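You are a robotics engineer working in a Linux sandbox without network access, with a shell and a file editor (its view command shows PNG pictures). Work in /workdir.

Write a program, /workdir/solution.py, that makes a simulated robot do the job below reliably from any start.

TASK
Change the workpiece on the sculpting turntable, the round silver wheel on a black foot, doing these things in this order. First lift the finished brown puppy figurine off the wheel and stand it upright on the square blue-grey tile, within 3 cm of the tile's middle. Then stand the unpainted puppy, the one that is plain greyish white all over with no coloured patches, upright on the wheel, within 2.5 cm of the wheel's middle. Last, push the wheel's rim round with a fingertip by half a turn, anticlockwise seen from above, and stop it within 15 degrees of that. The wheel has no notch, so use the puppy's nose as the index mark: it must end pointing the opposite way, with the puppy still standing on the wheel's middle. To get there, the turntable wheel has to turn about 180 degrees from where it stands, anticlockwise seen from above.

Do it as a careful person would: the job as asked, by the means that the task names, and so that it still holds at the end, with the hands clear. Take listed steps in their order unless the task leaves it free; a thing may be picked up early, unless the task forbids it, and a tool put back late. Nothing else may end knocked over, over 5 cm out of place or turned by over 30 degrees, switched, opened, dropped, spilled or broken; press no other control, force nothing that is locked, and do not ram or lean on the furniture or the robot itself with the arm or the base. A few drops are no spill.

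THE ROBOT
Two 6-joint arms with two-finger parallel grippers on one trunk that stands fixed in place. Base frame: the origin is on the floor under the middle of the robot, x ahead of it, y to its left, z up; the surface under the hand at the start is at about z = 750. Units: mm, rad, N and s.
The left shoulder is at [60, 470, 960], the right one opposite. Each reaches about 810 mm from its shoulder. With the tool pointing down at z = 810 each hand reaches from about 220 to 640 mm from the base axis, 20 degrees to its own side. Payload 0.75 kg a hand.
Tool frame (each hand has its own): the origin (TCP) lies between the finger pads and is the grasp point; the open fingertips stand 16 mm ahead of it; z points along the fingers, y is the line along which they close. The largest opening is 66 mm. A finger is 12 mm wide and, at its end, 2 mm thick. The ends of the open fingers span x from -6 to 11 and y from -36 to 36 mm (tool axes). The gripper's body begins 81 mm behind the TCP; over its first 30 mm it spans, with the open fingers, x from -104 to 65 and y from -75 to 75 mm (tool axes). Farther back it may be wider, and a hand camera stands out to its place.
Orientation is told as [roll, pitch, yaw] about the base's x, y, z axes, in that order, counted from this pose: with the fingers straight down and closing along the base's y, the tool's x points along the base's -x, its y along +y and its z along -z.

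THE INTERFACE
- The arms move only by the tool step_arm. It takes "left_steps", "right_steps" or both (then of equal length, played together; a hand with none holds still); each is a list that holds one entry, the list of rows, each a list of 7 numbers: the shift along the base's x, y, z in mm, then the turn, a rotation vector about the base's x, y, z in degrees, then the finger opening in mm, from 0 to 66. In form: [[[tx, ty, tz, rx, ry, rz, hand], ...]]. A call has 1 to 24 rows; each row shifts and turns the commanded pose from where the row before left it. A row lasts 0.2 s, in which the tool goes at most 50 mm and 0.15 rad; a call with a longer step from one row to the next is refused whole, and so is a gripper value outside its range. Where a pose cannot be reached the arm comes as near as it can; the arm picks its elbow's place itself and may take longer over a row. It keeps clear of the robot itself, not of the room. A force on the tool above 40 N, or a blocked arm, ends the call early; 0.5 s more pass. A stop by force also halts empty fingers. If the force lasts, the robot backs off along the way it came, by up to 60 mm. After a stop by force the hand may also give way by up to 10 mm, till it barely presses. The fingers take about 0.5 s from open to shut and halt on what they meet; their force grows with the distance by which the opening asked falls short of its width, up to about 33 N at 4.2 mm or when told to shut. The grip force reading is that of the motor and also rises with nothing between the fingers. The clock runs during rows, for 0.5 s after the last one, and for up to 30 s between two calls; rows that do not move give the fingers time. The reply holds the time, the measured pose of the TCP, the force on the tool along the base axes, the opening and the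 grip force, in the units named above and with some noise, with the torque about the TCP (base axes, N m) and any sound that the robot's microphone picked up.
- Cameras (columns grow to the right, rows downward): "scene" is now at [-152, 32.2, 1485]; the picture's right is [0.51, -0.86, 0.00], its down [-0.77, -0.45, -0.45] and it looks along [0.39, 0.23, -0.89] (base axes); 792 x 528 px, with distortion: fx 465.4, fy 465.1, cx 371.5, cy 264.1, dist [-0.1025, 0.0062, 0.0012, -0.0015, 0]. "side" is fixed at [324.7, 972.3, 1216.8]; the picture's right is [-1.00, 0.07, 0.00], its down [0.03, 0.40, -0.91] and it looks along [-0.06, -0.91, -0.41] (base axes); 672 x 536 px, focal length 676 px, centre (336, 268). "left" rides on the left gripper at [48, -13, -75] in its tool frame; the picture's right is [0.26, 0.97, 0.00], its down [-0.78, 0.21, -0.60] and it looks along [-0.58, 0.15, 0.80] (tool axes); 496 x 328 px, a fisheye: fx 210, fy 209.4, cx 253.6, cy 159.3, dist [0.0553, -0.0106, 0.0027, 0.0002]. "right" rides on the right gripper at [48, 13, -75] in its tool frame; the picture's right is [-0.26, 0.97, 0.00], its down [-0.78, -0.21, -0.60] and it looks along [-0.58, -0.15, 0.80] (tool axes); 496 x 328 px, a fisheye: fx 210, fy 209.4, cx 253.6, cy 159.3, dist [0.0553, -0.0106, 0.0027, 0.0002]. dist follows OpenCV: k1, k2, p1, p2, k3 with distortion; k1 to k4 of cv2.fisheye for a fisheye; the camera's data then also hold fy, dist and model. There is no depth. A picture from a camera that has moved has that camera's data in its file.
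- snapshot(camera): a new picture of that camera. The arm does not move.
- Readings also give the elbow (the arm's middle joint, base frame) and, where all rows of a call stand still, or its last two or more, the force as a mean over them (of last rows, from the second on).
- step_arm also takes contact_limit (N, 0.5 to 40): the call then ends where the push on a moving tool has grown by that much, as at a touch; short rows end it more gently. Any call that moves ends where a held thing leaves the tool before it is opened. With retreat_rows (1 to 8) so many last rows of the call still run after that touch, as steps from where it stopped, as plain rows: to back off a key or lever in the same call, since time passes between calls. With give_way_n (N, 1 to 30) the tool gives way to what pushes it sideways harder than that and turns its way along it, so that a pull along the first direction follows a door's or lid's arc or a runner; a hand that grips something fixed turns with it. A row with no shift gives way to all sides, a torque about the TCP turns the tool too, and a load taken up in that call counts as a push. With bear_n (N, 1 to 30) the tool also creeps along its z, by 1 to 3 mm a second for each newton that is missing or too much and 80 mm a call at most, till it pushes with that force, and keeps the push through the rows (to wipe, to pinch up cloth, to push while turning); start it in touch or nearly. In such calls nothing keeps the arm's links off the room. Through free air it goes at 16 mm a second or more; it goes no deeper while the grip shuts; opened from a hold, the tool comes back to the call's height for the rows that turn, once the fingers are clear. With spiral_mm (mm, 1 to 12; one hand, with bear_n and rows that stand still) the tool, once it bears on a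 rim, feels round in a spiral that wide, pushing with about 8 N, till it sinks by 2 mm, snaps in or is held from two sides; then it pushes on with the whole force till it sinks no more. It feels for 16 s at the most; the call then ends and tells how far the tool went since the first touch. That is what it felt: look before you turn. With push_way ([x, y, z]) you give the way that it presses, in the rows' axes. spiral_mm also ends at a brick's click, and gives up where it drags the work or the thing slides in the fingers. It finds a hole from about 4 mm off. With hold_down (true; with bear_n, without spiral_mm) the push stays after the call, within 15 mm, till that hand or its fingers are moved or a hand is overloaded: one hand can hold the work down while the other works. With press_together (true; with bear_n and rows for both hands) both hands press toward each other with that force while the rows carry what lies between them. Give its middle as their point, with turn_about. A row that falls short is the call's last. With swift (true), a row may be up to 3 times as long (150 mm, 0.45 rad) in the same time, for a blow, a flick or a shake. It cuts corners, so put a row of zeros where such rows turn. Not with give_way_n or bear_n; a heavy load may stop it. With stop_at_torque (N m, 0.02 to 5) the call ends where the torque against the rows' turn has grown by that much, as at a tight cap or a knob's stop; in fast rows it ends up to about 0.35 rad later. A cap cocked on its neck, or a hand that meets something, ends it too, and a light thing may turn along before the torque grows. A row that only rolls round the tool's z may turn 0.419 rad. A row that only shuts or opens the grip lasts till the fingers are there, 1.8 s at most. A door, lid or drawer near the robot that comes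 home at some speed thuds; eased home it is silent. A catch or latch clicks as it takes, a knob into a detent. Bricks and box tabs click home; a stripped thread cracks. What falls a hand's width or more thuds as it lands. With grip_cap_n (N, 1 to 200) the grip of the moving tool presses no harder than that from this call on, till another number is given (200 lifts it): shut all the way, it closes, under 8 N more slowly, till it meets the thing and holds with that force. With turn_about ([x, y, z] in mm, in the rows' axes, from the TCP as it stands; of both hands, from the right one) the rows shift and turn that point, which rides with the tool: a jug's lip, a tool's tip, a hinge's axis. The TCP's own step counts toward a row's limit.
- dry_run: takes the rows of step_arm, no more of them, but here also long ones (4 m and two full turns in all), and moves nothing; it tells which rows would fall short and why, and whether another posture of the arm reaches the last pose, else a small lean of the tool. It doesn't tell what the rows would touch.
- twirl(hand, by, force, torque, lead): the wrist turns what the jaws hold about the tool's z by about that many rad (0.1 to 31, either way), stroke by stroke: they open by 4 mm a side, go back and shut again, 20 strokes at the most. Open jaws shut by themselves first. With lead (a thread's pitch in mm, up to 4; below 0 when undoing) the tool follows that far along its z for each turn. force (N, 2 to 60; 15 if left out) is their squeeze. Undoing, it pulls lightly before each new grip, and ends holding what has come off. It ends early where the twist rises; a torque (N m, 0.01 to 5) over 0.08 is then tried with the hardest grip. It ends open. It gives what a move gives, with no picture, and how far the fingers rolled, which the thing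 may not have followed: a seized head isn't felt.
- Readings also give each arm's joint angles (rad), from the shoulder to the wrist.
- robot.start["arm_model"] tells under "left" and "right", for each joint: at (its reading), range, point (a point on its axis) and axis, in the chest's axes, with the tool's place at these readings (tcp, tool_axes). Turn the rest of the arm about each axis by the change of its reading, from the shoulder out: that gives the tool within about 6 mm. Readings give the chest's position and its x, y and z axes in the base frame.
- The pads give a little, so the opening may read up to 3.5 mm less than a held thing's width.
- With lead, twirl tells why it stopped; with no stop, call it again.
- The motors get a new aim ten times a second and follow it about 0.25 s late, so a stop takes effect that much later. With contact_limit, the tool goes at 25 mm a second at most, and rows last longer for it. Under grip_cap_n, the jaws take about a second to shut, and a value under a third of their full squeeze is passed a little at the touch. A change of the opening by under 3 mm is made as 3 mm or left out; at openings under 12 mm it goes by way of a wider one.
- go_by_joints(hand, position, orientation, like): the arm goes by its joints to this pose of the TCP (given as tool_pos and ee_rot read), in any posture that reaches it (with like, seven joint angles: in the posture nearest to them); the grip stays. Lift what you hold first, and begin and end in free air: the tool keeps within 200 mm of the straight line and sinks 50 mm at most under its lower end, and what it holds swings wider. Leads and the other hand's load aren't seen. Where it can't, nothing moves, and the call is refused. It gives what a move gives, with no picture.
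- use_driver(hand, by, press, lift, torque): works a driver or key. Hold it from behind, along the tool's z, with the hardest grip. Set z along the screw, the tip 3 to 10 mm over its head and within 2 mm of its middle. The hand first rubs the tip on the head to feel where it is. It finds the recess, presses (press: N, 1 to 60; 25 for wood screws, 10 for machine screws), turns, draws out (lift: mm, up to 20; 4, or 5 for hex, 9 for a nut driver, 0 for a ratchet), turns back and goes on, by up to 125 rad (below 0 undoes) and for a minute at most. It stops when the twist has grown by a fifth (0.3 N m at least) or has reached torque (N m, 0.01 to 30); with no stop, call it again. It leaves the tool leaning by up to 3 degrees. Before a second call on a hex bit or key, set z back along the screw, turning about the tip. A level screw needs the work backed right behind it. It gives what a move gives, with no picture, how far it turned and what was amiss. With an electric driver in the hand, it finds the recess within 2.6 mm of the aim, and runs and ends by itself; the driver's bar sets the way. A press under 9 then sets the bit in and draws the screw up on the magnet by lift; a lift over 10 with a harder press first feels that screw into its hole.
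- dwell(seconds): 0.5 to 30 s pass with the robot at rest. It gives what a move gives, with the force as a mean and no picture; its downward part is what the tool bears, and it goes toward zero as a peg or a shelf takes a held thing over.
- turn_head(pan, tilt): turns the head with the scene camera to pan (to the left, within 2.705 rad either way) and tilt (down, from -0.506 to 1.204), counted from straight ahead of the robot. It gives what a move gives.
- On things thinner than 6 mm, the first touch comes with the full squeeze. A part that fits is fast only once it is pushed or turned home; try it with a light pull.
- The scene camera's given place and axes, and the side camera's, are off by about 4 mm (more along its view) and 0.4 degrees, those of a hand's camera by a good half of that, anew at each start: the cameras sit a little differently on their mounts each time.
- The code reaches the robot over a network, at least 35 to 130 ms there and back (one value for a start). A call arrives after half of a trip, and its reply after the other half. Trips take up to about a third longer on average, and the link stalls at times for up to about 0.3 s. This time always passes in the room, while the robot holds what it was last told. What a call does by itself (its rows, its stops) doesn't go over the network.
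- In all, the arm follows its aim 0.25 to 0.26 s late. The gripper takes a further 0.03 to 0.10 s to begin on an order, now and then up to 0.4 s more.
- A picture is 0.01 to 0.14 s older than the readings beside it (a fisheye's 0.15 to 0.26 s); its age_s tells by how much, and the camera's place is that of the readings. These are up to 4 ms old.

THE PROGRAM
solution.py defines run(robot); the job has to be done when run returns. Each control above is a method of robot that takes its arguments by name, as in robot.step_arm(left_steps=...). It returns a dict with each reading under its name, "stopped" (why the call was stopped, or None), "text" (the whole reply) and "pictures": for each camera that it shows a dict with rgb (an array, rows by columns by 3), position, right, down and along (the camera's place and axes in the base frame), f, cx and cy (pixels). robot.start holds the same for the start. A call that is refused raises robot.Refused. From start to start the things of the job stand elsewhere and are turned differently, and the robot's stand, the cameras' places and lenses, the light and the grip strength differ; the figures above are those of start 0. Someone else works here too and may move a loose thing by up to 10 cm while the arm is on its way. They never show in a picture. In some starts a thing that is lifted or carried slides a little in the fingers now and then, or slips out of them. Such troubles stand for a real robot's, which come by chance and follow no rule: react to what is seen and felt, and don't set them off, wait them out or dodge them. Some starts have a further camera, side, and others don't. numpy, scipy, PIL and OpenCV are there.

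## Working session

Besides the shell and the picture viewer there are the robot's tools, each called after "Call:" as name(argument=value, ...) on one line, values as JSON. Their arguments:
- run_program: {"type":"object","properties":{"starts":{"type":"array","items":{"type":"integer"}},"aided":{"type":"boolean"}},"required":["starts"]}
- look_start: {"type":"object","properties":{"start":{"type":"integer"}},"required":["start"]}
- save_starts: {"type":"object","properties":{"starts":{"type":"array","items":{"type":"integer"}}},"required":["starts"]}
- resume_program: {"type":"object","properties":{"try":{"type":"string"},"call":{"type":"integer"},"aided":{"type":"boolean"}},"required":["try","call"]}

Start 0 reads:
t: 0.0
left_tool_pos: [363.9, 205.8, 991.9]
left_ee_rot: [0.007, 0.007, 0.0]
left_contact_force: [-1.3, 0.1, 0.0]
left_ft_torque: [0.02, 0.04, -0.01]
left_opening: 66.1
left_finger_force: 0.1
left_joint angles: [0.716, 0.171, 0.0, 1.581, 0.0, 1.4, 0.714]
left_elbow: [142.9, 398.0, 1245.0]
right_tool_pos: [339.3, -100.7, 979.5]
right_ee_rot: [-0.01, 0.007, 0.0]
right_contact_force: [0.8, 0.1, -1.1]
right_ft_torque: [0.01, 0.0, 0.05]
right_opening: 66.1
right_finger_force: 0.0
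right_joint angles: [0.923, 0.384, 0.0, 1.309, 0.0, 1.461, 0.923]
right_elbow: [161.0, -336.0, 1216.1]
chest position: [0.1, 0.2, 959.9]
chest axes: [[1.0, 0.0, 0.0], [0.0, 1.0, 0.0], [0.0, 0.0, 1.0]]
head pan, tilt: [0.531, 1.1]
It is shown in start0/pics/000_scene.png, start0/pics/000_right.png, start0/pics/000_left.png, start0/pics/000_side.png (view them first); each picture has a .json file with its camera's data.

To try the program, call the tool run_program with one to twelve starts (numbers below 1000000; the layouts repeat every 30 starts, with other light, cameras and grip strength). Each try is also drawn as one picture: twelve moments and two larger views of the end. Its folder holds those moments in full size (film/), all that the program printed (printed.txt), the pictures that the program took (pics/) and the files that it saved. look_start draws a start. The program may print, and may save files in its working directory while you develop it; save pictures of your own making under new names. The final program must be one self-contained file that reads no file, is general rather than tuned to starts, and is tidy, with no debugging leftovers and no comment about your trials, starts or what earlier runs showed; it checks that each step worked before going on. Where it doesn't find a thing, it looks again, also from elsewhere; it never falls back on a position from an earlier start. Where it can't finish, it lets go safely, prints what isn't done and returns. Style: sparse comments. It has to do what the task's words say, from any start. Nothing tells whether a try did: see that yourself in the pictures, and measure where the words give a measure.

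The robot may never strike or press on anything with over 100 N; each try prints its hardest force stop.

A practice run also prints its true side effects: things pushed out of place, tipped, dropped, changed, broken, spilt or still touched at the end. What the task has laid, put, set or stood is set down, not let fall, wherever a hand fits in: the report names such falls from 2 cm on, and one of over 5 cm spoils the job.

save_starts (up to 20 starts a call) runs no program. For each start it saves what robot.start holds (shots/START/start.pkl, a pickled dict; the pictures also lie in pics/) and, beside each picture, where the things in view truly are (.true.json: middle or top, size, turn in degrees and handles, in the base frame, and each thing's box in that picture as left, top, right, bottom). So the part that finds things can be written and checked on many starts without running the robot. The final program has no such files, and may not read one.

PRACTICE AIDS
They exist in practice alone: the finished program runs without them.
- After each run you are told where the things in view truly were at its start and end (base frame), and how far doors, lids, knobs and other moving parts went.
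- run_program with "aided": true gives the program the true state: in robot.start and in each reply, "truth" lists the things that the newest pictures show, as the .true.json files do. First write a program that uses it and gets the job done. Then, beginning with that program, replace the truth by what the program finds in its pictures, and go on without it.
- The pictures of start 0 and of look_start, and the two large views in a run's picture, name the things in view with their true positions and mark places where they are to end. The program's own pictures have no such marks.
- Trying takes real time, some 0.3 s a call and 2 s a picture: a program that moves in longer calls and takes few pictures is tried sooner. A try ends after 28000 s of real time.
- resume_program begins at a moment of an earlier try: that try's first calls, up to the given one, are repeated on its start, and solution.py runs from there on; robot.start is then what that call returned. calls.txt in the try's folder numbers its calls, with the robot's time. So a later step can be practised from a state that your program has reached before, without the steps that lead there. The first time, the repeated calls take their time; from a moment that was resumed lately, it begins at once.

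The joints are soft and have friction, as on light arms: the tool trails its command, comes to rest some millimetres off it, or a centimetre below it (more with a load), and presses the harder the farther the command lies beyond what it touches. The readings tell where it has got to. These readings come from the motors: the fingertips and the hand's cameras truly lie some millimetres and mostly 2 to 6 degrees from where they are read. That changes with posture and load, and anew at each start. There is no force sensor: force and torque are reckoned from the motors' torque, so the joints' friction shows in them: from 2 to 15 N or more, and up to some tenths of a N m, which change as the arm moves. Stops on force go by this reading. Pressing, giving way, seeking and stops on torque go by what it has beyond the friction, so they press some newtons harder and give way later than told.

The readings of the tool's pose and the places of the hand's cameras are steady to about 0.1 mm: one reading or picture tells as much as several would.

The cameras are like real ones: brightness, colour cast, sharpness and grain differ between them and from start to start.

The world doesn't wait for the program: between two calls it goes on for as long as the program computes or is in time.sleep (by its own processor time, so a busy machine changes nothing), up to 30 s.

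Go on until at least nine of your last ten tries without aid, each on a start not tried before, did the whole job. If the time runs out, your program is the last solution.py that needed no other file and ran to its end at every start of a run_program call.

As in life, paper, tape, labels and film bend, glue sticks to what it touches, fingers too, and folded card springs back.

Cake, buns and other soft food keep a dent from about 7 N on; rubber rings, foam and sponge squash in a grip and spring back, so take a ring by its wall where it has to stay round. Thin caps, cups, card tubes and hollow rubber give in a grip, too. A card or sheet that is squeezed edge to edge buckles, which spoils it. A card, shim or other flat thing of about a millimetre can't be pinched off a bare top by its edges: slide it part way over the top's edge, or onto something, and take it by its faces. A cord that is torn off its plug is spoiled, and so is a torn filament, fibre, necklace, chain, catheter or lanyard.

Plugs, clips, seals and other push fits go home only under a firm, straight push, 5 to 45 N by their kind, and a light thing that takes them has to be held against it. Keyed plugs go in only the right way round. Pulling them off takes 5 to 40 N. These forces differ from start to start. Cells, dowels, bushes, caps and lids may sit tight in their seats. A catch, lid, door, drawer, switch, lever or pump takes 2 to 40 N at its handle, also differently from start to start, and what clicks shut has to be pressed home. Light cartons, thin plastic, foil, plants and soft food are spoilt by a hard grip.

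```bash
cd /workdir; ls -laR . | head -50; cat start0/pics/*.json; nproc; free -g; python3 -c "import numpy, scipy, cv2, PIL; print(numpy.__version__, scipy.__version__, cv2.__version__, PIL.__version__)"; pip list 2>/dev/null
```

```text
.:
total 16
drwxr-xr-x  4 agent agent 4096 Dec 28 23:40 .
drwxr-xr-x 22 root  root  4096 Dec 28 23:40 ..
drwxr-xr-x  2 agent agent 4096 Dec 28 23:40 pics
drwxr-xr-x  3 agent agent 4096 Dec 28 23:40 start0

./pics:
total 8
drwxr-xr-x 2 agent agent 4096 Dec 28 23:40 .
drwxr-xr-x 4 agent agent 4096 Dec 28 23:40 ..

./start0:
total 12
drwxr-xr-x 3 agent agent 4096 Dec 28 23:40 .
drwxr-xr-x 4 agent agent 4096 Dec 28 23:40 ..
drwxr-xr-x 2 agent agent 4096 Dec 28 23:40 pics

./start0/pics:
total 1428
drwxr-xr-x 2 agent agent   4096 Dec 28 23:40 .
drwxr-xr-x 3 agent agent   4096 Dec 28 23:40 ..
-rw-r--r-- 1 agent agent    271 Jan  1  1970 000_left.json
-rw-r--r-- 1 agent agent 243783 Jan  1  1970 000_left.png
-rw-r--r-- 1 agent agent    274 Jan  1  1970 000_right.json
-rw-r--r-- 1 agent agent 250353 Jan  1  1970 000_right.png
-rw-r--r-- 1 agent agent    275 Jan  1  1970 000_scene.json
-rw-r--r-- 1 agent agent 507448 Jan  1  1970 000_scene.png
-rw-r--r-- 1 agent agent    196 Jan  1  1970 000_side.json
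-rw-r--r-- 1 agent agent 427294 Jan  1  1970 000_side.png
{"position": [317.3, 192.8, 1066.1], "right": [-0.2556, 0.9668, 0.0067], "down": [0.7788, 0.2019, 0.5939], "along": [0.5728, 0.157, -0.8046], "f": 210.0, "cx": 253.6, "cy": 159.3, "fy": 209.4, "dist": [0.0553, -0.0106, 0.0027, 0.0002], "model": "fisheye", "age_s": 0.189}{"position": [291.1, -86.5, 1053.5], "right": [0.2564, 0.9665, -0.0116], "down": [0.7789, -0.1994, 0.5947], "along": [0.5724, -0.1615, -0.8039], "f": 210.0, "cx": 253.6, "cy": 159.3, "fy": 209.4, "dist": [0.0553, -0.0106, 0.0027, 0.0002], "model": "fisheye", "age_s": 0.238}{"position": [-152.0, 32.2, 1485.0], "right": [0.5055, -0.8628, 0.0], "down": [-0.7686, -0.4503, -0.4544], "along": [0.3921, 0.2297, -0.8908], "f": 465.4, "cx": 371.5, "cy": 264.1, "fy": 465.1, "dist": [-0.1025, 0.0062, 0.0012, -0.0015, 0], "model": "radial", "age_s": 0.097}{"position": [324.7, 972.3, 1216.8], "right": [-0.9978, 0.0661, 0.0], "down": [0.0268, 0.4045, -0.9141], "along": [-0.0604, -0.9121, -0.4054], "f": 676.4, "cx": 336.0, "cy": 268.0, "age_s": 0.115}2
               total        used        free      shared  buff/cache   available
Mem:               3           0           3           0           0           3
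Swap:              0           0           0
2.3.5 1.16.1 4.12.0 12.3.0
```

View /workdir/start0/pics/000_scene.png

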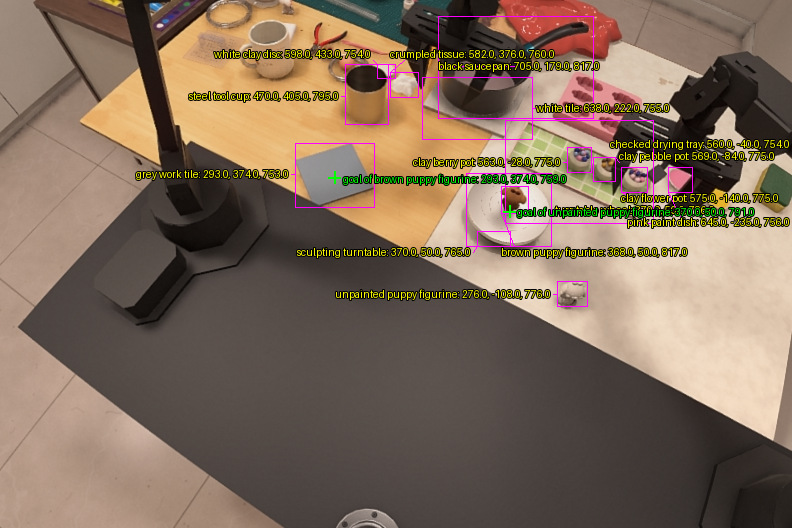

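View /workdir/start0/pics/000_right.png

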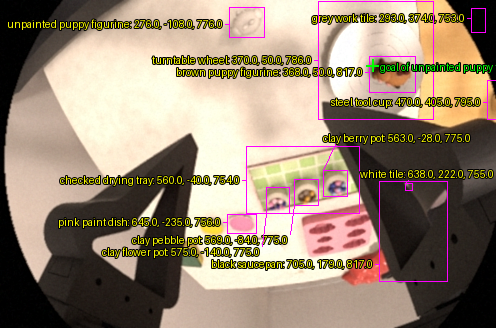

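View /workdir/start0/pics/000_left.png

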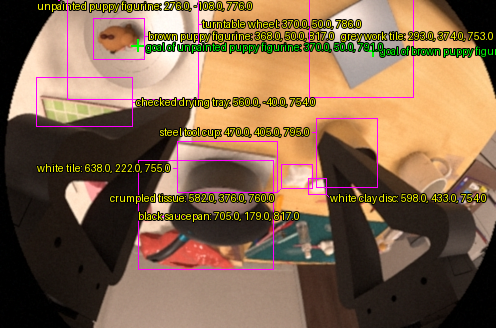

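View /workdir/start0/pics/000_side.png

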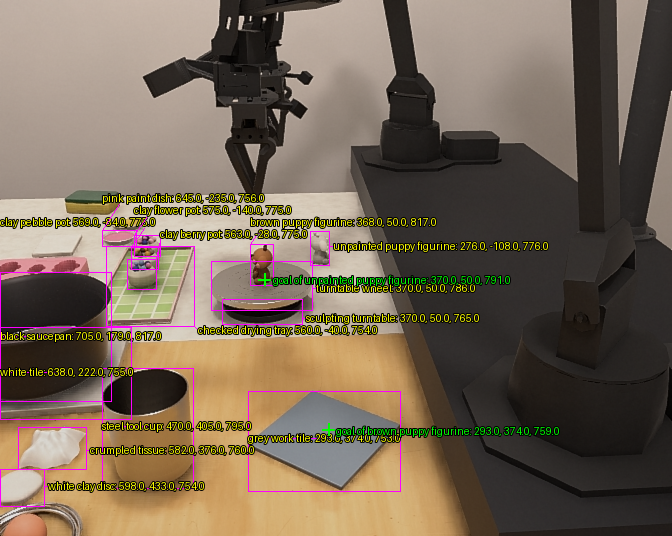

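Call:
save_starts(starts=[0,1,2,3,4,5,6,7,8,9,10,11,12,13,14,15,16,17,18,19])

```text
shots/0: start.pkl, pics/000_scene.true.json, pics/000_right.true.json, pics/000_left.true.json, pics/000_side.true.json
shots/1: start.pkl, pics/000_scene.true.json, pics/000_right.true.json, pics/000_left.true.json, pics/000_side.true.json
shots/2: start.pkl, pics/000_scene.true.json, pics/000_right.true.json, pics/000_left.true.json, pics/000_side.true.json
shots/3: start.pkl, pics/000_scene.true.json, pics/000_right.true.json, pics/000_left.true.json, pics/000_side.true.json
shots/4: start.pkl, pics/000_scene.true.json, pics/000_right.true.json, pics/000_left.true.json, pics/000_side.true.json
shots/5: start.pkl, pics/000_scene.true.json, pics/000_right.true.json, pics/000_left.true.json, pics/000_side.true.json
shots/6: start.pkl, pics/000_scene.true.json, pics/000_right.true.json, pics/000_left.true.json, pics/000_side.true.json
shots/7: start.pkl, pics/000_scene.true.json, pics/000_right.true.json, pics/000_left.true.json, pics/000_side.true.json
shots/8: start.pkl, pics/000_scene.true.json, pics/000_right.true.json, pics/000_left.true.json, pics/000_side.true.json
shots/9: start.pkl, pics/000_scene.true.json, pics/000_right.true.json, pics/000_left.true.json, pics/000_side.true.json
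shots/10: start.pkl, pics/000_scene.true.json, pics/000_right.true.json, pics/000_left.true.json, pics/000_side.true.json
shots/11: start.pkl, pics/000_scene.true.json, pics/000_right.true.json, pics/000_left.true.json, pics/000_side.true.json
shots/12: start.pkl, pics/000_scene.true.json, pics/000_right.true.json, pics/000_left.true.json, pics/000_side.true.json
shots/13: start.pkl, pics/000_scene.true.json, pics/000_right.true.json, pics/000_left.true.json, pics/000_side.true.json
shots/14: start.pkl, pics/000_scene.true.json, pics/000_right.true.json, pics/000_left.true.json, pics/000_side.true.json
shots/15: start.pkl, pics/000_scene.true.json, pics/000_right.true.json, pics/000_left.true.json, pics/000_side.true.json
shots/16: start.pkl, pics/000_scene.true.json, pics/000_right.true.json, pics/000_left.true.json, pics/000_side.true.json
shots/17: start.pkl, pics/000_scene.true.json, pics/000_right.true.json, pics/000_left.true.json, pics/000_side.true.json
shots/18: start.pkl, pics/000_scene.true.json, pics/000_right.true.json, pics/000_left.true.json, pics/000_side.true.json
shots/19: start.pkl, pics/000_scene.true.json, pics/000_right.true.json, pics/000_left.true.json, pics/000_side.true.json
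```

```bash
cd /workdir; ls shots/0 shots/0/pics; cat shots/0/pics/000_scene.true.json; python3 -c "
import pickle
s=pickle.load(open('shots/0/start.pkl','rb'))
for k,v in s.items():
    if k=='pictures':
        for c,p in v.items(): print(c,{a:(b if a!='rgb' else b.shape) for a,b in p.items()})
    else: print(k,':',v)
"
```

```text
shots/0:
pics
start.pkl

shots/0/pics:
000_left.json
000_left.png
000_left.true.json
000_right.json
000_right.png
000_right.true.json
000_scene.json
000_scene.png
000_scene.true.json
000_side.json
000_side.png
000_side.true.json
{"time_s": 0.0, "things": [{"name": "brown puppy figurine", "centre": [368.0, 50.0, 817.0], "size": [46.0, 30.0, 51.0], "yaw": 90.0, "tilt": 0, "foot_top_z": [791.0, 842.0], "box": [501, 186, 528, 213]}, {"name": "grey work tile", "centre": [293.0, 374.0, 753.0], "size": [120.0, 120.0, 6.0], "yaw": 52.0, "tilt": 0, "foot_top_z": [750.0, 756.0], "box": [295, 143, 374, 207]}, {"name": "unpainted puppy figurine", "centre": [276.0, -108.0, 776.0], "size": [46.0, 30.0, 51.0], "yaw": -67.0, "tilt": 0, "foot_top_z": [750.0, 801.0], "box": [557, 281, 587, 306]}, {"name": "sculpting turntable", "top": [370.0, 50.0, 791.0], "size": [80.0, 80.0], "yaw": 90.0}, {"name": "turntable wheel", "centre": [370.0, 50.0, 786.0], "handles": [[442.0, 50.0, 786.0]], "moves": "turns", "axis": [0.0, 0.0, 1.0], "pivot": [370.0, 50.0, 786.0], "now": 0.0, "shut_open": [0.0, 360.0], "box": [466, 173, 551, 246]}, {"name": "sculpting turntable", "centre": [370.0, 50.0, 765.0], "size": [120.0, 120.0, 30.0], "yaw": 90.0, "tilt": 0, "foot_top_z": [750.0, 780.0], "box": [477, 231, 510, 246]}, {"name": "steel tool cup", "centre": [470.0, 405.0, 795.0], "size": [82.0, 80.0, 90.0], "yaw": 90.0, "tilt": 0, "foot_top_z": [750.0, 840.0], "box": [345, 64,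 388, 124]}, {"name": "clay pebble pot", "centre": [569.0, -84.0, 775.0], "size": [44.0, 44.0, 43.0], "yaw": 130.0, "tilt": 0, "foot_top_z": [753.0, 796.0], "box": [593, 157, 615, 181]}, {"name": "clay flower pot", "centre": [575.0, -140.0, 775.0], "size": [44.0, 44.0, 43.0], "yaw": 90.0, "tilt": 0, "foot_top_z": [753.0, 796.0], "box": [621, 167, 647, 192]}, {"name": "clay berry pot", "centre": [563.0, -28.0, 775.0], "size": [44.0, 44.0, 44.0], "yaw": 170.0, "tilt": 0, "foot_top_z": [753.0, 797.0], "box": [567, 147, 591, 172]}, {"name": "checked drying tray", "centre": [560.0, -40.0, 754.0], "size": [280.0, 120.0, 9.0], "yaw": 90.0, "tilt": 0, "foot_top_z": [750.0, 759.0], "box": [505, 120, 653, 223]}, {"name": "black saucepan", "centre": [705.0, 179.0, 817.0], "size": [351.0, 185.0, 111.0], "yaw": -36.0, "tilt": 0, "foot_top_z": [761.0, 872.0], "box": [438, 16, 593, 118]}, {"name": "crumpled tissue", "centre": [582.0, 376.0, 760.0], "corners": [[560.0, 399.0, 750.0], [555.0, 349.0, 750.0], [612.0, 346.0, 750.0], [608.0, 402.0, 750.0]], "top_z": 775.0, "box": [390, 72, 418, 97]}, {"name": "white tile", "centre": [638.0, 222.0, 755.0], "size": [185.0, 185.0, 11.0], "yaw": 93.0, "tilt": 0, "foot_top_z": [750.0, 761.0], "box": [422, 77, 532, 139]}, {"name": "pink paint dish", "centre": [645.0, -235.0, 756.0], "size": [62.0, 60.0, 12.0], "yaw": 90.0, "tilt": 0, "foot_top_z": [750.0, 762.0], "box": [668, 167, 692, 192]}, {"name": "white clay disc", "centre": [598.0, 433.0, 754.0], "corners": [[576.0, 427.0, 753.0], [603.0, 411.0, 753.0], [619.0, 440.0, 753.0], [592.0, 455.0, 753.0]], "top_z": 759.0, "box": [377, 64, 395, 78]}]}stopped : None
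text : t: 0.0
left_tool_pos: [363.9, 205.8, 991.9]
left_ee_rot: [0.007, 0.007, 0.0]
left_contact_force: [-1.3, 0.1, 0.0]
left_ft_torque: [0.02, 0.04, -0.01]
left_opening: 66.1
left_finger_force: 0.1
left_joint angles: [0.716, 0.171, 0.0, 1.581, 0.0, 1.4, 0.714]
left_elbow: [142.9, 398.0, 1245.0]
right_tool_pos: [339.3, -100.7, 979.5]
right_ee_rot: [-0.01, 0.007, 0.0]
right_contact_force: [0.8, 0.1, -1.1]
right_ft_torque: [0.01, 0.0, 0.05]
right_opening: 66.1
right_finger_force: 0.0
right_joint angles: [0.923, 0.384, 0.0, 1.309, 0.0, 1.461, 0.923]
right_elbow: [161.0, -336.0, 1216.1]
chest position: [0.1, 0.2, 959.9]
chest axes: [[1.0, 0.0, 0.0], [0.0, 1.0, 0.0], [0.0, 0.0, 1.0]]
head pan, tilt: [0.531, 1.1]
t : 0.0
left_tool_pos : [363.9, 205.8, 991.9]
left_ee_rot : [0.007, 0.007, 0.0]
left_contact_force : [-1.3, 0.1, 0.0]
left_ft_torque : [0.02, 0.04, -0.01]
left_opening : 66.1
left_finger_force : 0.1
left_joint angles : [0.716, 0.171, 0.0, 1.581, 0.0, 1.4, 0.714]
left_elbow : [142.9, 398.0, 1245.0]
right_tool_pos : [339.3, -100.7, 979.5]
right_ee_rot : [-0.01, 0.007, 0.0]
right_contact_force : [0.8, 0.1, -1.1]
right_ft_torque : [0.01, 0.0, 0.05]
right_opening : 66.1
right_finger_force : 0.0
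right_joint angles : [0.923, 0.384, 0.0, 1.309, 0.0, 1.461, 0.923]
right_elbow : [161.0, -336.0, 1216.1]
chest position : [0.1, 0.2, 959.9]
chest axes : [[1.0, 0.0, 0.0], [0.0, 1.0, 0.0], [0.0, 0.0, 1.0]]
head pan, tilt : [0.531, 1.1]
scene {'position': array([-152. ,   32.2, 1485. ]), 'right': array([ 0.5055, -0.8628,  0.    ]), 'down': array([-0.7686, -0.4503, -0.4544]), 'along': array([ 0.3921,  0.2297, -0.8908]), 'f': 465.4, 'cx': 371.5, 'cy': 264.1, 'fy': 465.1, 'dist': array([-0.1025,  0.0062,  0.0012, -0.0015,  0.    ]), 'model': 'radial', 'age_s': 0.097, 'rgb': (528, 792, 3)}
right {'position': array([ 291.1,  -86.5, 1053.5]), 'right': array([ 0.2564,  0.9665, -0.0116]), 'down': array([ 0.7789, -0.1994,  0.5947]), 'along': array([ 0.5724, -0.1615, -0.8039]), 'f': 210.0, 'cx': 253.6, 'cy': 159.3, 'fy': 209.4, 'dist': array([ 0.0553, -0.0106,  0.0027,  0.0002]), 'model': 'fisheye', 'age_s': 0.238, 'rgb': (328, 496, 3)}
left {'position': array([ 317.3,  192.8, 1066.1]), 'right': array([-0.2556,  0.9668,  0.0067]), 'down': array([0.7788, 0.2019, 0.5939]), 'along': array([ 0.5728,  0.157 , -0.8046]), 'f': 210.0, 'cx': 253.6, 'cy': 159.3, 'fy': 209.4, 'dist': array([ 0.0553, -0.0106,  0.0027,  0.0002]), 'model': 'fisheye', 'age_s': 0.189, 'rgb': (328, 496, 3)}
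side {'position': array([ 324.7,  972.3, 1216.8]), 'right': array([-0.9978,  0.0661,  0.    ]), 'down': array([ 0.0268,  0.4045, -0.9141]), 'along': array([-0.0604, -0.9121, -0.4054]), 'f': 676.4, 'cx': 336.0, 'cy': 268.0, 'age_s': 0.115, 'rgb': (536, 672, 3)}
arm_model : {'left': {'at': [0.71558, 0.17104, 0.0, 1.5804, 0.0, 1.39993, 0.71454], 'range': [[-3.05433, 3.05433], [-1.81514, 1.22173], [0.0, 0.0], [0.03491, 3.10669], [-3.05433, 3.05433], [-1.8326, 2.19911], [-3.05433, 3.05433]], 'point': [[60.0, 470.0, -48.0], [60.0, 470.0, 0.0], [60.0, 470.0, 0.0], [142.8, 398.0, 285.5], [291.3, 268.9, 249.6], [365.6, 204.4, 231.6], [364.8, 205.1, 126.8]], 'axis': [[0.0, 0.0, -1.0], [0.656, 0.7547, 0.0], [0.0, 0.0, 0.0], [0.656, 0.7547, 0.0], [-0.7425, 0.6454, 0.1797], [0.656, 0.7547, 0.0], [0.0074, -0.0064, 1.0]], 'slides': [False, False, False, False, False, False, False], 'tcp': [364.2, 205.7, 31.9], 'tool_axes': [[-1.0, 0.0002, 0.0066], [0.0002, 1.0, 0.0064], [-0.0066, 0.0064, -1.0]]}, 'right': {'at': [0.92345, 0.38397, 0.0, 1.30952, 0.0, 1.46049, 0.92293], 'range': [[-3.05433, 3.05433], [-1.81514, 1.22173], [0.0, 0.0], [0.03491, 3.10669], [-3.05433, 3.05433], [-1.8326, 2.19911], [-3.05433, 3.05433]], 'point': [[60.0, -470.0, -48.1], [60.0, -470.0, 0.0], [60.0, -470.0, 0.0], [161.1, -336.3, 255.9], [280.8, -178.0, 231.4], [340.6, -98.8, 219.1], [339.9, -99.8, 114.4]], 'axis': [[0.0, 0.0, 1.0], [-0.7977, 0.6031, 0.0], [0.0, 0.0, 0.0], [-0.7977, 0.6031, 0.0], [0.5986, 0.7917, -0.1224], [-0.7977, 0.6031, 0.0001], [-0.0075, -0.0098, -0.9999]], 'slides': [False, False, False, False, False, False, False], 'tcp': [339.2, -100.8, 19.4], 'tool_axes': [[-1.0, 0.0004, 0.0067], [0.0003, 1.0, -0.0098], [-0.0067, -0.0098, -0.9999]]}}
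```

```bash
cd /workdir; mkdir -p dev; cat > dev/sheet.py <<'E'
import pickle, json, sys, numpy as np, cv2
def load(i): return pickle.load(open(f'/workdir/shots/{i}/start.pkl','rb'))
ids=[int(a) for a in sys.argv[3:]]
cam=sys.argv[1]
ims=[]
for i in ids:
    s=load(i)
    im=s['pictures'][cam]['rgb'].copy()
    cv2.putText(im,str(i),(10,30),0,1,(255,255,0),2)
    ims.append(im)
while len(ims)%2: ims.append(ims[0]*0)
out=np.vstack([np.hstack(ims[k:k+2]) for k in range(0,len(ims),2)])
cv2.imwrite(sys.argv[2],out[...,::-1])
E
python3 dev/sheet.py scene dev/a.png 0 1 2 3 4 5; python3 dev/sheet.py scene dev/b.png 6 7 8 9 10 11;  python3 dev/sheet.py scene dev/c.png 12 13 14 15 16 17
python3 - <<'E'
import pickle,json,glob
for i in range(20):
    s=pickle.load(open(f'/workdir/shots/{i}/start.pkl','rb'))
    th={}
    for f in glob.glob(f'/workdir/shots/{i}/pics/*.true.json'):
        for t in json.load(open(f))['things']:
            if 'centre' in t: th[t['name']]=t
    print(i,list(s['pictures']),s['head pan, tilt'],s['left_tool_pos'],s['right_tool_pos'],s['chest position'],s['pictures']['scene']['position'],s['pictures']['scene']['f'])
    for n,t in th.items():
        if any(k in n for k in('puppy','work tile','turntable')): print('    ',n,t['centre'],t.get('size'),t.get('yaw'),t.get('foot_top_z'),t.get('handles'))
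    print('     others:',[ (n,t['centre'][:2]) for n,t in th.items() if not any(k in n for k in('puppy','work tile','turntable'))])
E
```

```text
0 ['scene', 'right', 'left', 'side'] [0.531, 1.1] [363.9, 205.8, 991.9] [339.3, -100.7, 979.5] [0.1, 0.2, 959.9] [-152.    32.2 1485. ] 465.4
     brown puppy figurine [368.0, 50.0, 817.0] [46.0, 30.0, 51.0] 90.0 [791.0, 842.0] None
     grey work tile [293.0, 374.0, 753.0] [120.0, 120.0, 6.0] 52.0 [750.0, 756.0] None
     unpainted puppy figurine [276.0, -108.0, 776.0] [46.0, 30.0, 51.0] -67.0 [750.0, 801.0] None
     turntable wheel [370.0, 50.0, 786.0] None None None [[442.0, 50.0, 786.0]]
     sculpting turntable [370.0, 50.0, 765.0] [120.0, 120.0, 30.0] 90.0 [750.0, 780.0] None
     others: [('steel tool cup', [470.0, 405.0]), ('clay pebble pot', [569.0, -84.0]), ('clay flower pot', [575.0, -140.0]), ('clay berry pot', [563.0, -28.0]), ('checked drying tray', [560.0, -40.0]), ('black saucepan', [705.0, 179.0]), ('crumpled tissue', [582.0, 376.0]), ('white tile', [638.0, 222.0]), ('pink paint dish', [645.0, -235.0]), ('white clay disc', [598.0, 433.0])]
1 ['scene', 'right', 'left', 'side'] [-0.305, 1.103] [280.3, 74.6, 1054.2] [370.2, -193.2, 972.4] [0.1, -0.0, 960.0] [-146.5  -19.1 1484.8] 451.6
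     brown puppy figurine [418.0, -50.0, 817.0] [46.0, 30.0, 51.0] 90.0 [791.0, 842.0] None
     grey work tile [381.0, 121.0, 753.0] [120.0, 120.0, 6.0] -93.0 [750.0, 756.0] None
     unpainted puppy figurine [298.0, -178.0, 776.0] [46.0, 30.0, 51.0] 161.0 [750.0, 801.0] None
     turntable wheel [420.0, -50.0, 786.0] None None None [[492.0, -50.0, 786.0]]
     sculpting turntable [420.0, -50.0, 765.0] [120.0, 120.0, 30.0] 90.0 [750.0, 780.0] None
     others: [('clay pebble pot', [619.0, -184.0]), ('clay berry pot', [613.0, -128.0]), ('clay flower pot', [625.0, -240.0]), ('checked drying tray', [610.0, -140.0]), ('pink paint dish', [695.0, -335.0]), ('steel tool cup', [520.0, 305.0]), ('yellow paint dish', [695.0, -410.0])]
2 ['scene', 'right', 'left', 'side'] [-0.391, 1.07] [277.6, 83.6, 1065.9] [320.4, -151.8, 1047.6] [-0.1, 0.0, 960.1] [-146.2  -25.1 1486.9] 420.8
     brown puppy figurine [368.0, -50.0, 817.0] [46.0, 30.0, 51.0] 90.0 [791.0, 842.0] None
     grey work tile [272.0, 140.0, 753.0] [120.0, 120.0, 6.0] 39.0 [750.0, 756.0] None
     unpainted puppy figurine [435.0, -236.0, 776.0] [46.0, 30.0, 51.0] -170.0 [750.0, 801.0] None
     turntable wheel [370.0, -50.0, 786.0] None None None [[442.0, -50.0, 786.0]]
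     sculpting turntable [370.0, -50.0, 765.0] [120.0, 120.0, 30.0] 90.0 [750.0, 780.0] None
     others: [('clay berry pot', [563.0, -128.0]), ('clay pebble pot', [569.0, -184.0]), ('checked drying tray', [560.0, -140.0]), ('clay flower pot', [575.0, -240.0]), ('steel tool cup', [470.0, 305.0])]
3 ['scene', 'right', 'left', 'side'] [0.22, 0.709] [351.0, 228.2, 1077.1] [330.9, -125.9, 985.4] [-0.1, -0.0, 960.1] [-123.5   18.6 1514.7] 432.3
     brown puppy figurine [418.0, 50.0, 817.0] [46.0, 30.0, 51.0] 90.0 [791.0, 842.0] None
     grey work tile [408.0, 230.0, 753.0] [120.0, 120.0, 6.0] -163.0 [750.0, 756.0] None
     unpainted puppy figurine [383.0, -182.0, 776.0] [46.0, 30.0, 51.0] -125.0 [750.0, 801.0] None
     turntable wheel [420.0, 50.0, 786.0] None None None [[492.0, 50.0, 786.0]]
     sculpting turntable [420.0, 50.0, 765.0] [120.0, 120.0, 30.0] 90.0 [750.0, 780.0] None
     others: [('clay pebble pot', [619.0, -84.0]), ('clay flower pot', [625.0, -140.0]), ('clay berry pot', [613.0, -28.0]), ('checked drying tray', [610.0, -40.0]), ('steel tool cup', [520.0, 405.0]), ('pink paint dish', [695.0, -235.0]), ('crumpled tissue', [632.0, 376.0])]
4 ['scene', 'right', 'left', 'side'] [0.3, 0.997] [263.1, 122.3, 1073.5] [315.2, -161.3, 1071.5] [0.0, -0.1, 960.1] [-139.6   20.9 1491.9] 471.4
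     brown puppy figurine [368.0, 0.0, 817.0] [46.0, 30.0, 51.0] 90.0 [791.0, 842.0] None
     grey work tile [343.0, 162.0, 753.0] [120.0, 120.0, 6.0] 159.0 [750.0, 756.0] None
     unpainted puppy figurine [295.0, -214.0, 776.0] [46.0, 30.0, 51.0] -110.0 [750.0, 801.0] None
     turntable wheel [370.0, 0.0, 786.0] None None None [[442.0, 0.0, 786.0]]
     sculpting turntable [370.0, 0.0, 765.0] [120.0, 120.0, 30.0] 90.0 [750.0, 780.0] None
     others: [('clay pebble pot', [569.0, -134.0]), ('clay berry pot', [563.0, -78.0]), ('clay flower pot', [575.0, -190.0]), ('checked drying tray', [560.0, -90.0]), ('steel tool cup', [470.0, 355.0])]
5 ['scene', 'right', 'left', 'side'] [-0.148, 1.091] [340.9, 94.8, 1023.6] [347.8, -232.7, 1081.1] [-0.0, 0.1, 959.9] [-143.4   -9.5 1485.7] 500.6
     brown puppy figurine [368.0, -50.0, 817.0] [46.0, 30.0, 51.0] 90.0 [791.0, 842.0] None
     grey work tile [305.0, 129.0, 753.0] [120.0, 120.0, 6.0] -158.0 [750.0, 756.0] None
     unpainted puppy figurine [275.0, -274.0, 776.0] [46.0, 30.0, 51.0] 16.0 [750.0, 801.0] None
     turntable wheel [370.0, -50.0, 786.0] None None None [[442.0, -50.0, 786.0]]
     sculpting turntable [370.0, -50.0, 765.0] [120.0, 120.0, 30.0] 90.0 [750.0, 780.0] None
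     others: [('steel tool cup', [470.0, 305.0]), ('clay pebble pot', [569.0, -184.0]), ('clay flower pot', [575.0, -240.0]), ('clay berry pot', [563.0, -128.0]), ('black saucepan', [705.0, 79.0]), ('crumpled tissue', [582.0, 276.0]), ('white tile', [638.0, 122.0]), ('checked drying tray', [560.0, -140.0]), ('white clay disc', [598.0, 333.0])]
6 ['scene', 'right', 'left', 'side'] [0.274, 0.838] [267.3, 113.6, 1078.6] [316.5, -158.7, 1050.9] [-0.1, 0.0, 960.0] [-130.3   21.5 1504. ] 409.6
     brown puppy figurine [368.0, 0.0, 817.0] [46.0, 30.0, 51.0] 90.0 [791.0, 842.0] None
     grey work tile [272.0, 238.0, 753.0] [120.0, 120.0, 6.0] 165.0 [750.0, 756.0] None
     unpainted puppy figurine [280.0, -217.0, 776.0] [46.0, 30.0, 51.0] 142.0 [750.0, 801.0] None
     turntable wheel [370.0, 0.0, 786.0] None None None [[442.0, 0.0, 786.0]]
     sculpting turntable [370.0, 0.0, 765.0] [120.0, 120.0, 30.0] 90.0 [750.0, 780.0] None
     others: [('clay pebble pot', [569.0, -134.0]), ('clay berry pot', [563.0, -78.0]), ('clay flower pot', [575.0, -190.0]), ('checked drying tray', [560.0, -90.0]), ('steel tool cup', [470.0, 355.0])]
7 ['scene', 'right', 'left', 'side'] [0.372, 1.133] [368.2, 199.2, 1027.3] [394.5, -138.2, 951.8] [-0.0, -0.0, 959.8] [-149.9   22.3 1482.9] 442.2
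     brown puppy figurine [368.0, 50.0, 817.0] [46.0, 30.0, 51.0] 90.0 [791.0, 842.0] None
     grey work tile [300.0, 272.0, 753.0] [120.0, 120.0, 6.0] -30.0 [750.0, 756.0] None
     unpainted puppy figurine [289.0, -174.0, 776.0] [46.0, 30.0, 51.0] 136.0 [750.0, 801.0] None
     turntable wheel [370.0, 50.0, 786.0] None None None [[442.0, 50.0, 786.0]]
     sculpting turntable [370.0, 50.0, 765.0] [120.0, 120.0, 30.0] 90.0 [750.0, 780.0] None
     others: [('clay flower pot', [575.0, -140.0]), ('clay pebble pot', [569.0, -84.0]), ('clay berry pot', [563.0, -28.0]), ('checked drying tray', [560.0, -40.0]), ('pink paint dish', [645.0, -235.0]), ('steel tool cup', [470.0, 405.0]), ('yellow paint dish', [645.0, -310.0]), ('black saucepan', [705.0, 179.0]), ('white tile', [638.0, 222.0]), ('crumpled tissue', [582.0, 376.0])]
8 ['scene', 'right', 'left', 'side'] [-0.093, 0.96] [343.4, 85.8, 1025.8] [317.4, -156.8, 1053.8] [-0.0, -0.1, 959.9] [-134.5   -6.8 1494.7] 463.7
     brown puppy figurine [368.0, -50.0, 817.0] [46.0, 30.0, 51.0] 90.0 [791.0, 842.0] None
     grey work tile [309.0, 126.0, 753.0] [120.0, 120.0, 6.0] -91.0 [750.0, 756.0] None
     unpainted puppy figurine [337.0, -280.0, 776.0] [46.0, 30.0, 51.0] -72.0 [750.0, 801.0] None
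     turntable wheel [370.0, -50.0, 786.0] None None None [[442.0, -50.0, 786.0]]
     sculpting turntable [370.0, -50.0, 765.0] [120.0, 120.0, 30.0] 90.0 [750.0, 780.0] None
     others: [('steel tool cup', [470.0, 305.0]), ('clay berry pot', [563.0, -128.0]), ('clay pebble pot', [569.0, -184.0]), ('checked drying tray', [560.0, -140.0]), ('clay flower pot', [575.0, -240.0]), ('black saucepan', [705.0, 79.0]), ('white tile', [638.0, 122.0]), ('crumpled tissue', [582.0, 276.0]), ('white clay disc', [598.0, 333.0])]
9 ['scene', 'right', 'left', 'side'] [-0.133, 0.824] [329.4, 131.1, 986.1] [415.8, -260.4, 1009.6] [0.1, 0.1, 959.9] [-127.4  -10.6 1505. ] 454.6
     brown puppy figurine [418.0, -50.0, 817.0] [46.0, 30.0, 51.0] 90.0 [791.0, 842.0] None
     grey work tile [360.0, 157.0, 753.0] [120.0, 120.0, 6.0] 13.0 [750.0, 756.0] None
     unpainted puppy figurine [311.0, -107.0, 776.0] [46.0, 30.0, 51.0] -118.0 [750.0, 801.0] None
     turntable wheel [420.0, -50.0, 786.0] None None None [[492.0, -50.0, 786.0]]
     sculpting turntable [420.0, -50.0, 765.0] [120.0, 120.0, 30.0] 90.0 [750.0, 780.0] None
     others: [('clay flower pot', [625.0, -240.0]), ('clay pebble pot', [619.0, -184.0]), ('steel tool cup', [520.0, 305.0]), ('clay berry pot', [613.0, -128.0]), ('checked drying tray', [610.0, -140.0]), ('pink paint dish', [695.0, -335.0]), ('crumpled tissue', [632.0, 276.0]), ('yellow paint dish', [695.0, -410.0]), ('white tile', [688.0, 122.0]), ('black saucepan', [755.0, 79.0])]
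10 ['scene', 'right', 'left', 'side'] [-0.024, 0.738] [423.8, 258.7, 1013.9] [284.7, -54.6, 1078.9] [-0.1, -0.1, 960.1] [-122.7   -2.  1512.2] 438.1
     brown puppy figurine [368.0, 50.0, 817.0] [46.0, 30.0, 51.0] 90.0 [791.0, 842.0] None
     grey work tile [324.0, 372.0, 753.0] [120.0, 120.0, 6.0] 174.0 [750.0, 756.0] None
     unpainted puppy figurine [301.0, -136.0, 776.0] [46.0, 30.0, 51.0] -82.0 [750.0, 801.0] None
     turntable wheel [370.0, 50.0, 786.0] None None None [[442.0, 50.0, 786.0]]
     sculpting turntable [370.0, 50.0, 765.0] [120.0, 120.0, 30.0] 90.0 [750.0, 780.0] None
     others: [('steel tool cup', [470.0, 405.0]), ('crumpled tissue', [582.0, 376.0]), ('black saucepan', [705.0, 179.0]), ('white tile', [638.0, 222.0]), ('white clay disc', [598.0, 433.0]), ('peach clay ball', [562.0, 510.0]), ('small wire coil', [564.0, 508.0]), ('orange plastic scraper', [691.0, 368.0]), ('clay berry pot', [563.0, -28.0]), ('spray button', [749.0, 458.0])]
11 ['scene', 'right', 'left', 'side'] [0.314, 0.756] [381.5, 238.4, 1027.3] [351.4, -44.4, 1019.0] [0.1, 0.1, 960.0] [-127.6   25.8 1510.6] 416.9
     brown puppy figurine [368.0, 50.0, 817.0] [46.0, 30.0, 51.0] 90.0 [791.0, 842.0] None
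     grey work tile [301.0, 342.0, 753.0] [120.0, 120.0, 6.0] 43.0 [750.0, 756.0] None
     unpainted puppy figurine [389.0, -74.0, 776.0] [46.0, 30.0, 51.0] 68.0 [750.0, 801.0] None
     turntable wheel [370.0, 50.0, 786.0] None None None [[442.0, 50.0, 786.0]]
     sculpting turntable [370.0, 50.0, 765.0] [120.0, 120.0, 30.0] 90.0 [750.0, 780.0] None
     others: [('steel tool cup', [470.0, 405.0]), ('clay berry pot', [563.0, -28.0]), ('clay pebble pot', [569.0, -84.0]), ('checked drying tray', [560.0, -40.0]), ('clay flower pot', [575.0, -140.0]), ('crumpled tissue', [582.0, 376.0]), ('black saucepan', [705.0, 179.0]), ('white tile', [638.0, 222.0]), ('white clay disc', [598.0, 433.0]), ('peach clay ball', [562.0, 510.0])]
12 ['scene', 'right', 'left', 'side'] [-0.054, 0.937] [326.0, 138.5, 999.6] [263.0, -122.6, 1070.1] [-0.1, 0.0, 960.0] [-132.9   -4.  1496.3] 501.4
     brown puppy figurine [368.0, 0.0, 817.0] [46.0, 30.0, 51.0] 90.0 [791.0, 842.0] None
     grey work tile [307.0, 301.0, 753.0] [120.0, 120.0, 6.0] -109.0 [750.0, 756.0] None
     unpainted puppy figurine [359.0, -256.0, 776.0] [46.0, 30.0, 51.0] -124.0 [750.0, 801.0] None
     turntable wheel [370.0, 0.0, 786.0] None None None [[442.0, 0.0, 786.0]]
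     sculpting turntable [370.0, 0.0, 765.0] [120.0, 120.0, 30.0] 90.0 [750.0, 780.0] None
     others: [('steel tool cup', [470.0, 355.0]), ('clay berry pot', [563.0, -78.0]), ('black saucepan', [705.0, 129.0]), ('crumpled tissue', [582.0, 326.0]), ('white tile', [638.0, 172.0]), ('checked drying tray', [560.0, -90.0]), ('clay pebble pot', [569.0, -134.0]), ('clay flower pot', [575.0, -190.0]), ('white clay disc', [598.0, 383.0])]
13 ['scene', 'right', 'left', 'side'] [0.049, 1.052] [351.0, 45.2, 1001.0] [437.1, -409.7, 1023.3] [0.1, -0.2, 960.0] [-140.1    3.2 1488.2] 501.1
     brown puppy figurine [368.0, -100.0, 817.0] [46.0, 30.0, 51.0] 90.0 [791.0, 842.0] None
     grey work tile [256.0, 58.0, 753.0] [120.0, 120.0, 6.0] 101.0 [750.0, 756.0] None
     unpainted puppy figurine [413.0, -302.0, 776.0] [46.0, 30.0, 51.0] 8.0 [750.0, 801.0] None
     turntable wheel [370.0, -100.0, 786.0] None None None [[442.0, -100.0, 786.0]]
     sculpting turntable [370.0, -100.0, 765.0] [120.0, 120.0, 30.0] 90.0 [750.0, 780.0] None
     others: [('clay flower pot', [575.0, -290.0]), ('steel tool cup', [470.0, 255.0]), ('clay pebble pot', [569.0, -234.0]), ('pink paint dish', [645.0, -385.0]), ('yellow paint dish', [645.0, -460.0]), ('clay berry pot', [563.0, -178.0]), ('checked drying tray', [560.0, -190.0]), ('black saucepan', [705.0, 29.0]), ('white tile', [638.0, 72.0]), ('crumpled tissue', [582.0, 226.0])]
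14 ['scene', 'right', 'left', 'side'] [-0.08, 0.976] [351.9, 225.5, 1038.6] [283.7, -59.1, 1057.6] [-0.1, -0.1, 960.1] [-135.5   -5.8 1493.4] 449.8
     brown puppy figurine [368.0, 50.0, 817.0] [46.0, 30.0, 51.0] 90.0 [791.0, 842.0] None
     grey work tile [268.0, 280.0, 753.0] [120.0, 120.0, 6.0] -74.0 [750.0, 756.0] None
     unpainted puppy figurine [393.0, -214.0, 776.0] [46.0, 30.0, 51.0] -65.0 [750.0, 801.0] None
     turntable wheel [370.0, 50.0, 786.0] None None None [[442.0, 50.0, 786.0]]
     sculpting turntable [370.0, 50.0, 765.0] [120.0, 120.0, 30.0] 90.0 [750.0, 780.0] None
     others: [('steel tool cup', [470.0, 405.0]), ('crumpled tissue', [582.0, 376.0]), ('black saucepan', [705.0, 179.0]), ('white tile', [638.0, 222.0]), ('clay berry pot', [563.0, -28.0]), ('clay pebble pot', [569.0, -84.0]), ('checked drying tray', [560.0, -40.0]), ('clay flower pot', [575.0, -140.0]), ('white clay disc', [598.0, 433.0]), ('peach clay ball', [562.0, 510.0])]
15 ['scene', 'right', 'left', 'side'] [-0.133, 0.887] [354.8, 222.1, 1034.2] [339.4, -100.2, 1012.3] [0.2, -0.1, 960.1] [-130.6  -10.2 1500.1] 465.7
     brown puppy figurine [368.0, 50.0, 817.0] [46.0, 30.0, 51.0] 90.0 [791.0, 842.0] None
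     grey work tile [427.0, 200.0, 753.0] [120.0, 120.0, 6.0] 95.0 [750.0, 756.0] None
     unpainted puppy figurine [368.0, -227.0, 776.0] [46.0, 30.0, 51.0] -166.0 [750.0, 801.0] None
     turntable wheel [370.0, 50.0, 786.0] None None None [[442.0, 50.0, 786.0]]
     sculpting turntable [370.0, 50.0, 765.0] [120.0, 120.0, 30.0] 90.0 [750.0, 780.0] None
     others: [('steel tool cup', [470.0, 405.0]), ('clay pebble pot', [569.0, -84.0]), ('clay berry pot', [563.0, -28.0]), ('clay flower pot', [575.0, -140.0]), ('checked drying tray', [560.0, -40.0]), ('crumpled tissue', [582.0, 376.0]), ('black saucepan', [705.0, 179.0]), ('white tile', [638.0, 222.0]), ('pink paint dish', [645.0, -235.0]), ('white clay disc', [598.0, 433.0])]
16 ['scene', 'right', 'left', 'side'] [0.307, 0.775] [403.4, 207.6, 973.9] [284.0, -58.0, 1031.5] [0.0, 0.1, 960.0] [-128.1   24.9 1509.1] 442.0
     brown puppy figurine [368.0, 50.0, 817.0] [46.0, 30.0, 51.0] 90.0 [791.0, 842.0] None
     grey work tile [436.0, 223.0, 753.0] [120.0, 120.0, 6.0] 118.0 [750.0, 756.0] None
     unpainted puppy figurine [316.0, -155.0, 776.0] [46.0, 30.0, 51.0] -144.0 [750.0, 801.0] None
     turntable wheel [370.0, 50.0, 786.0] None None None [[442.0, 50.0, 786.0]]
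     sculpting turntable [370.0, 50.0, 765.0] [120.0, 120.0, 30.0] 90.0 [750.0, 780.0] None
     others: [('steel tool cup', [470.0, 405.0]), ('black saucepan', [705.0, 179.0]), ('white tile', [638.0, 222.0]), ('crumpled tissue', [582.0, 376.0]), ('clay berry pot', [563.0, -28.0]), ('checked drying tray', [560.0, -40.0]), ('white clay disc', [598.0, 433.0]), ('clay pebble pot', [569.0, -84.0]), ('peach clay ball', [562.0, 510.0]), ('orange plastic scraper', [691.0, 368.0])]
17 ['scene', 'right', 'left', 'side'] [0.01, 0.953] [394.2, 201.0, 997.3] [361.9, -210.0, 1050.2] [0.0, 0.1, 959.8] [-1.3380e+02  7.0000e-01  1.4951e+03] 464.9
     brown puppy figurine [368.0, 0.0, 817.0] [46.0, 30.0, 51.0] 90.0 [791.0, 842.0] None
     grey work tile [426.0, 169.0, 753.0] [120.0, 120.0, 6.0] 106.0 [750.0, 756.0] None
     unpainted puppy figurine [398.0, -232.0, 776.0] [46.0, 30.0, 51.0] -118.0 [750.0, 801.0] None
     turntable wheel [370.0, 0.0, 786.0] None None None [[442.0, 0.0, 786.0]]
     sculpting turntable [370.0, 0.0, 765.0] [120.0, 120.0, 30.0] 90.0 [750.0, 780.0] None
     others: [('steel tool cup', [470.0, 355.0]), ('crumpled tissue', [582.0, 326.0]), ('black saucepan', [705.0, 129.0]), ('white tile', [638.0, 172.0]), ('clay flower pot', [575.0, -190.0]), ('clay pebble pot', [569.0, -134.0]), ('white clay disc', [598.0, 383.0]), ('clay berry pot', [563.0, -78.0]), ('checked drying tray', [560.0, -90.0]), ('peach clay ball', [562.0, 461.0])]
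18 ['scene', 'right', 'left', 'side'] [-0.227, 0.929] [263.4, 121.2, 1071.2] [387.7, -156.8, 976.1] [-0.2, -0.0, 959.8] [-134.2  -16.8 1496.9] 428.1
     brown puppy figurine [418.0, 50.0, 817.0] [46.0, 30.0, 51.0] 90.0 [791.0, 842.0] None
     grey work tile [490.0, 244.0, 753.0] [120.0, 120.0, 6.0] 58.0 [750.0, 756.0] None
     unpainted puppy figurine [313.0, -114.0, 776.0] [46.0, 30.0, 51.0] 44.0 [750.0, 801.0] None
     turntable wheel [420.0, 50.0, 786.0] None None None [[492.0, 50.0, 786.0]]
     sculpting turntable [420.0, 50.0, 765.0] [120.0, 120.0, 30.0] 90.0 [750.0, 780.0] None
     others: [('clay flower pot', [625.0, -140.0]), ('clay pebble pot', [619.0, -84.0]), ('clay berry pot', [613.0, -28.0]), ('checked drying tray', [610.0, -40.0]), ('pink paint dish', [695.0, -235.0]), ('yellow paint dish', [695.0, -310.0])]
19 ['scene', 'right', 'left', 'side'] [0.065, 1.0] [333.1, 119.4, 997.5] [317.6, -156.9, 1053.9] [0.0, 0.0, 959.9] [-136.8    4.5 1491.7] 489.5
     brown puppy figurine [368.0, -50.0, 817.0] [46.0, 30.0, 51.0] 90.0 [791.0, 842.0] None
     grey work tile [357.0, 108.0, 753.0] [120.0, 120.0, 6.0] 90.0 [750.0, 756.0] None
     unpainted puppy figurine [378.0, -262.0, 776.0] [46.0, 30.0, 51.0] 31.0 [750.0, 801.0] None
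     turntable wheel [370.0, -50.0, 786.0] None None None [[442.0, -50.0, 786.0]]
     sculpting turntable [370.0, -50.0, 765.0] [120.0, 120.0, 30.0] 90.0 [750.0, 780.0] None
     others: [('steel tool cup', [470.0, 305.0]), ('crumpled tissue', [582.0, 276.0]), ('clay berry pot', [563.0, -128.0]), ('clay pebble pot', [569.0, -184.0]), ('black saucepan', [705.0, 79.0]), ('checked drying tray', [560.0, -140.0]), ('white tile', [638.0, 122.0]), ('clay flower pot', [575.0, -240.0]), ('white clay disc', [598.0, 333.0]), ('peach clay ball', [562.0, 410.0])]
```

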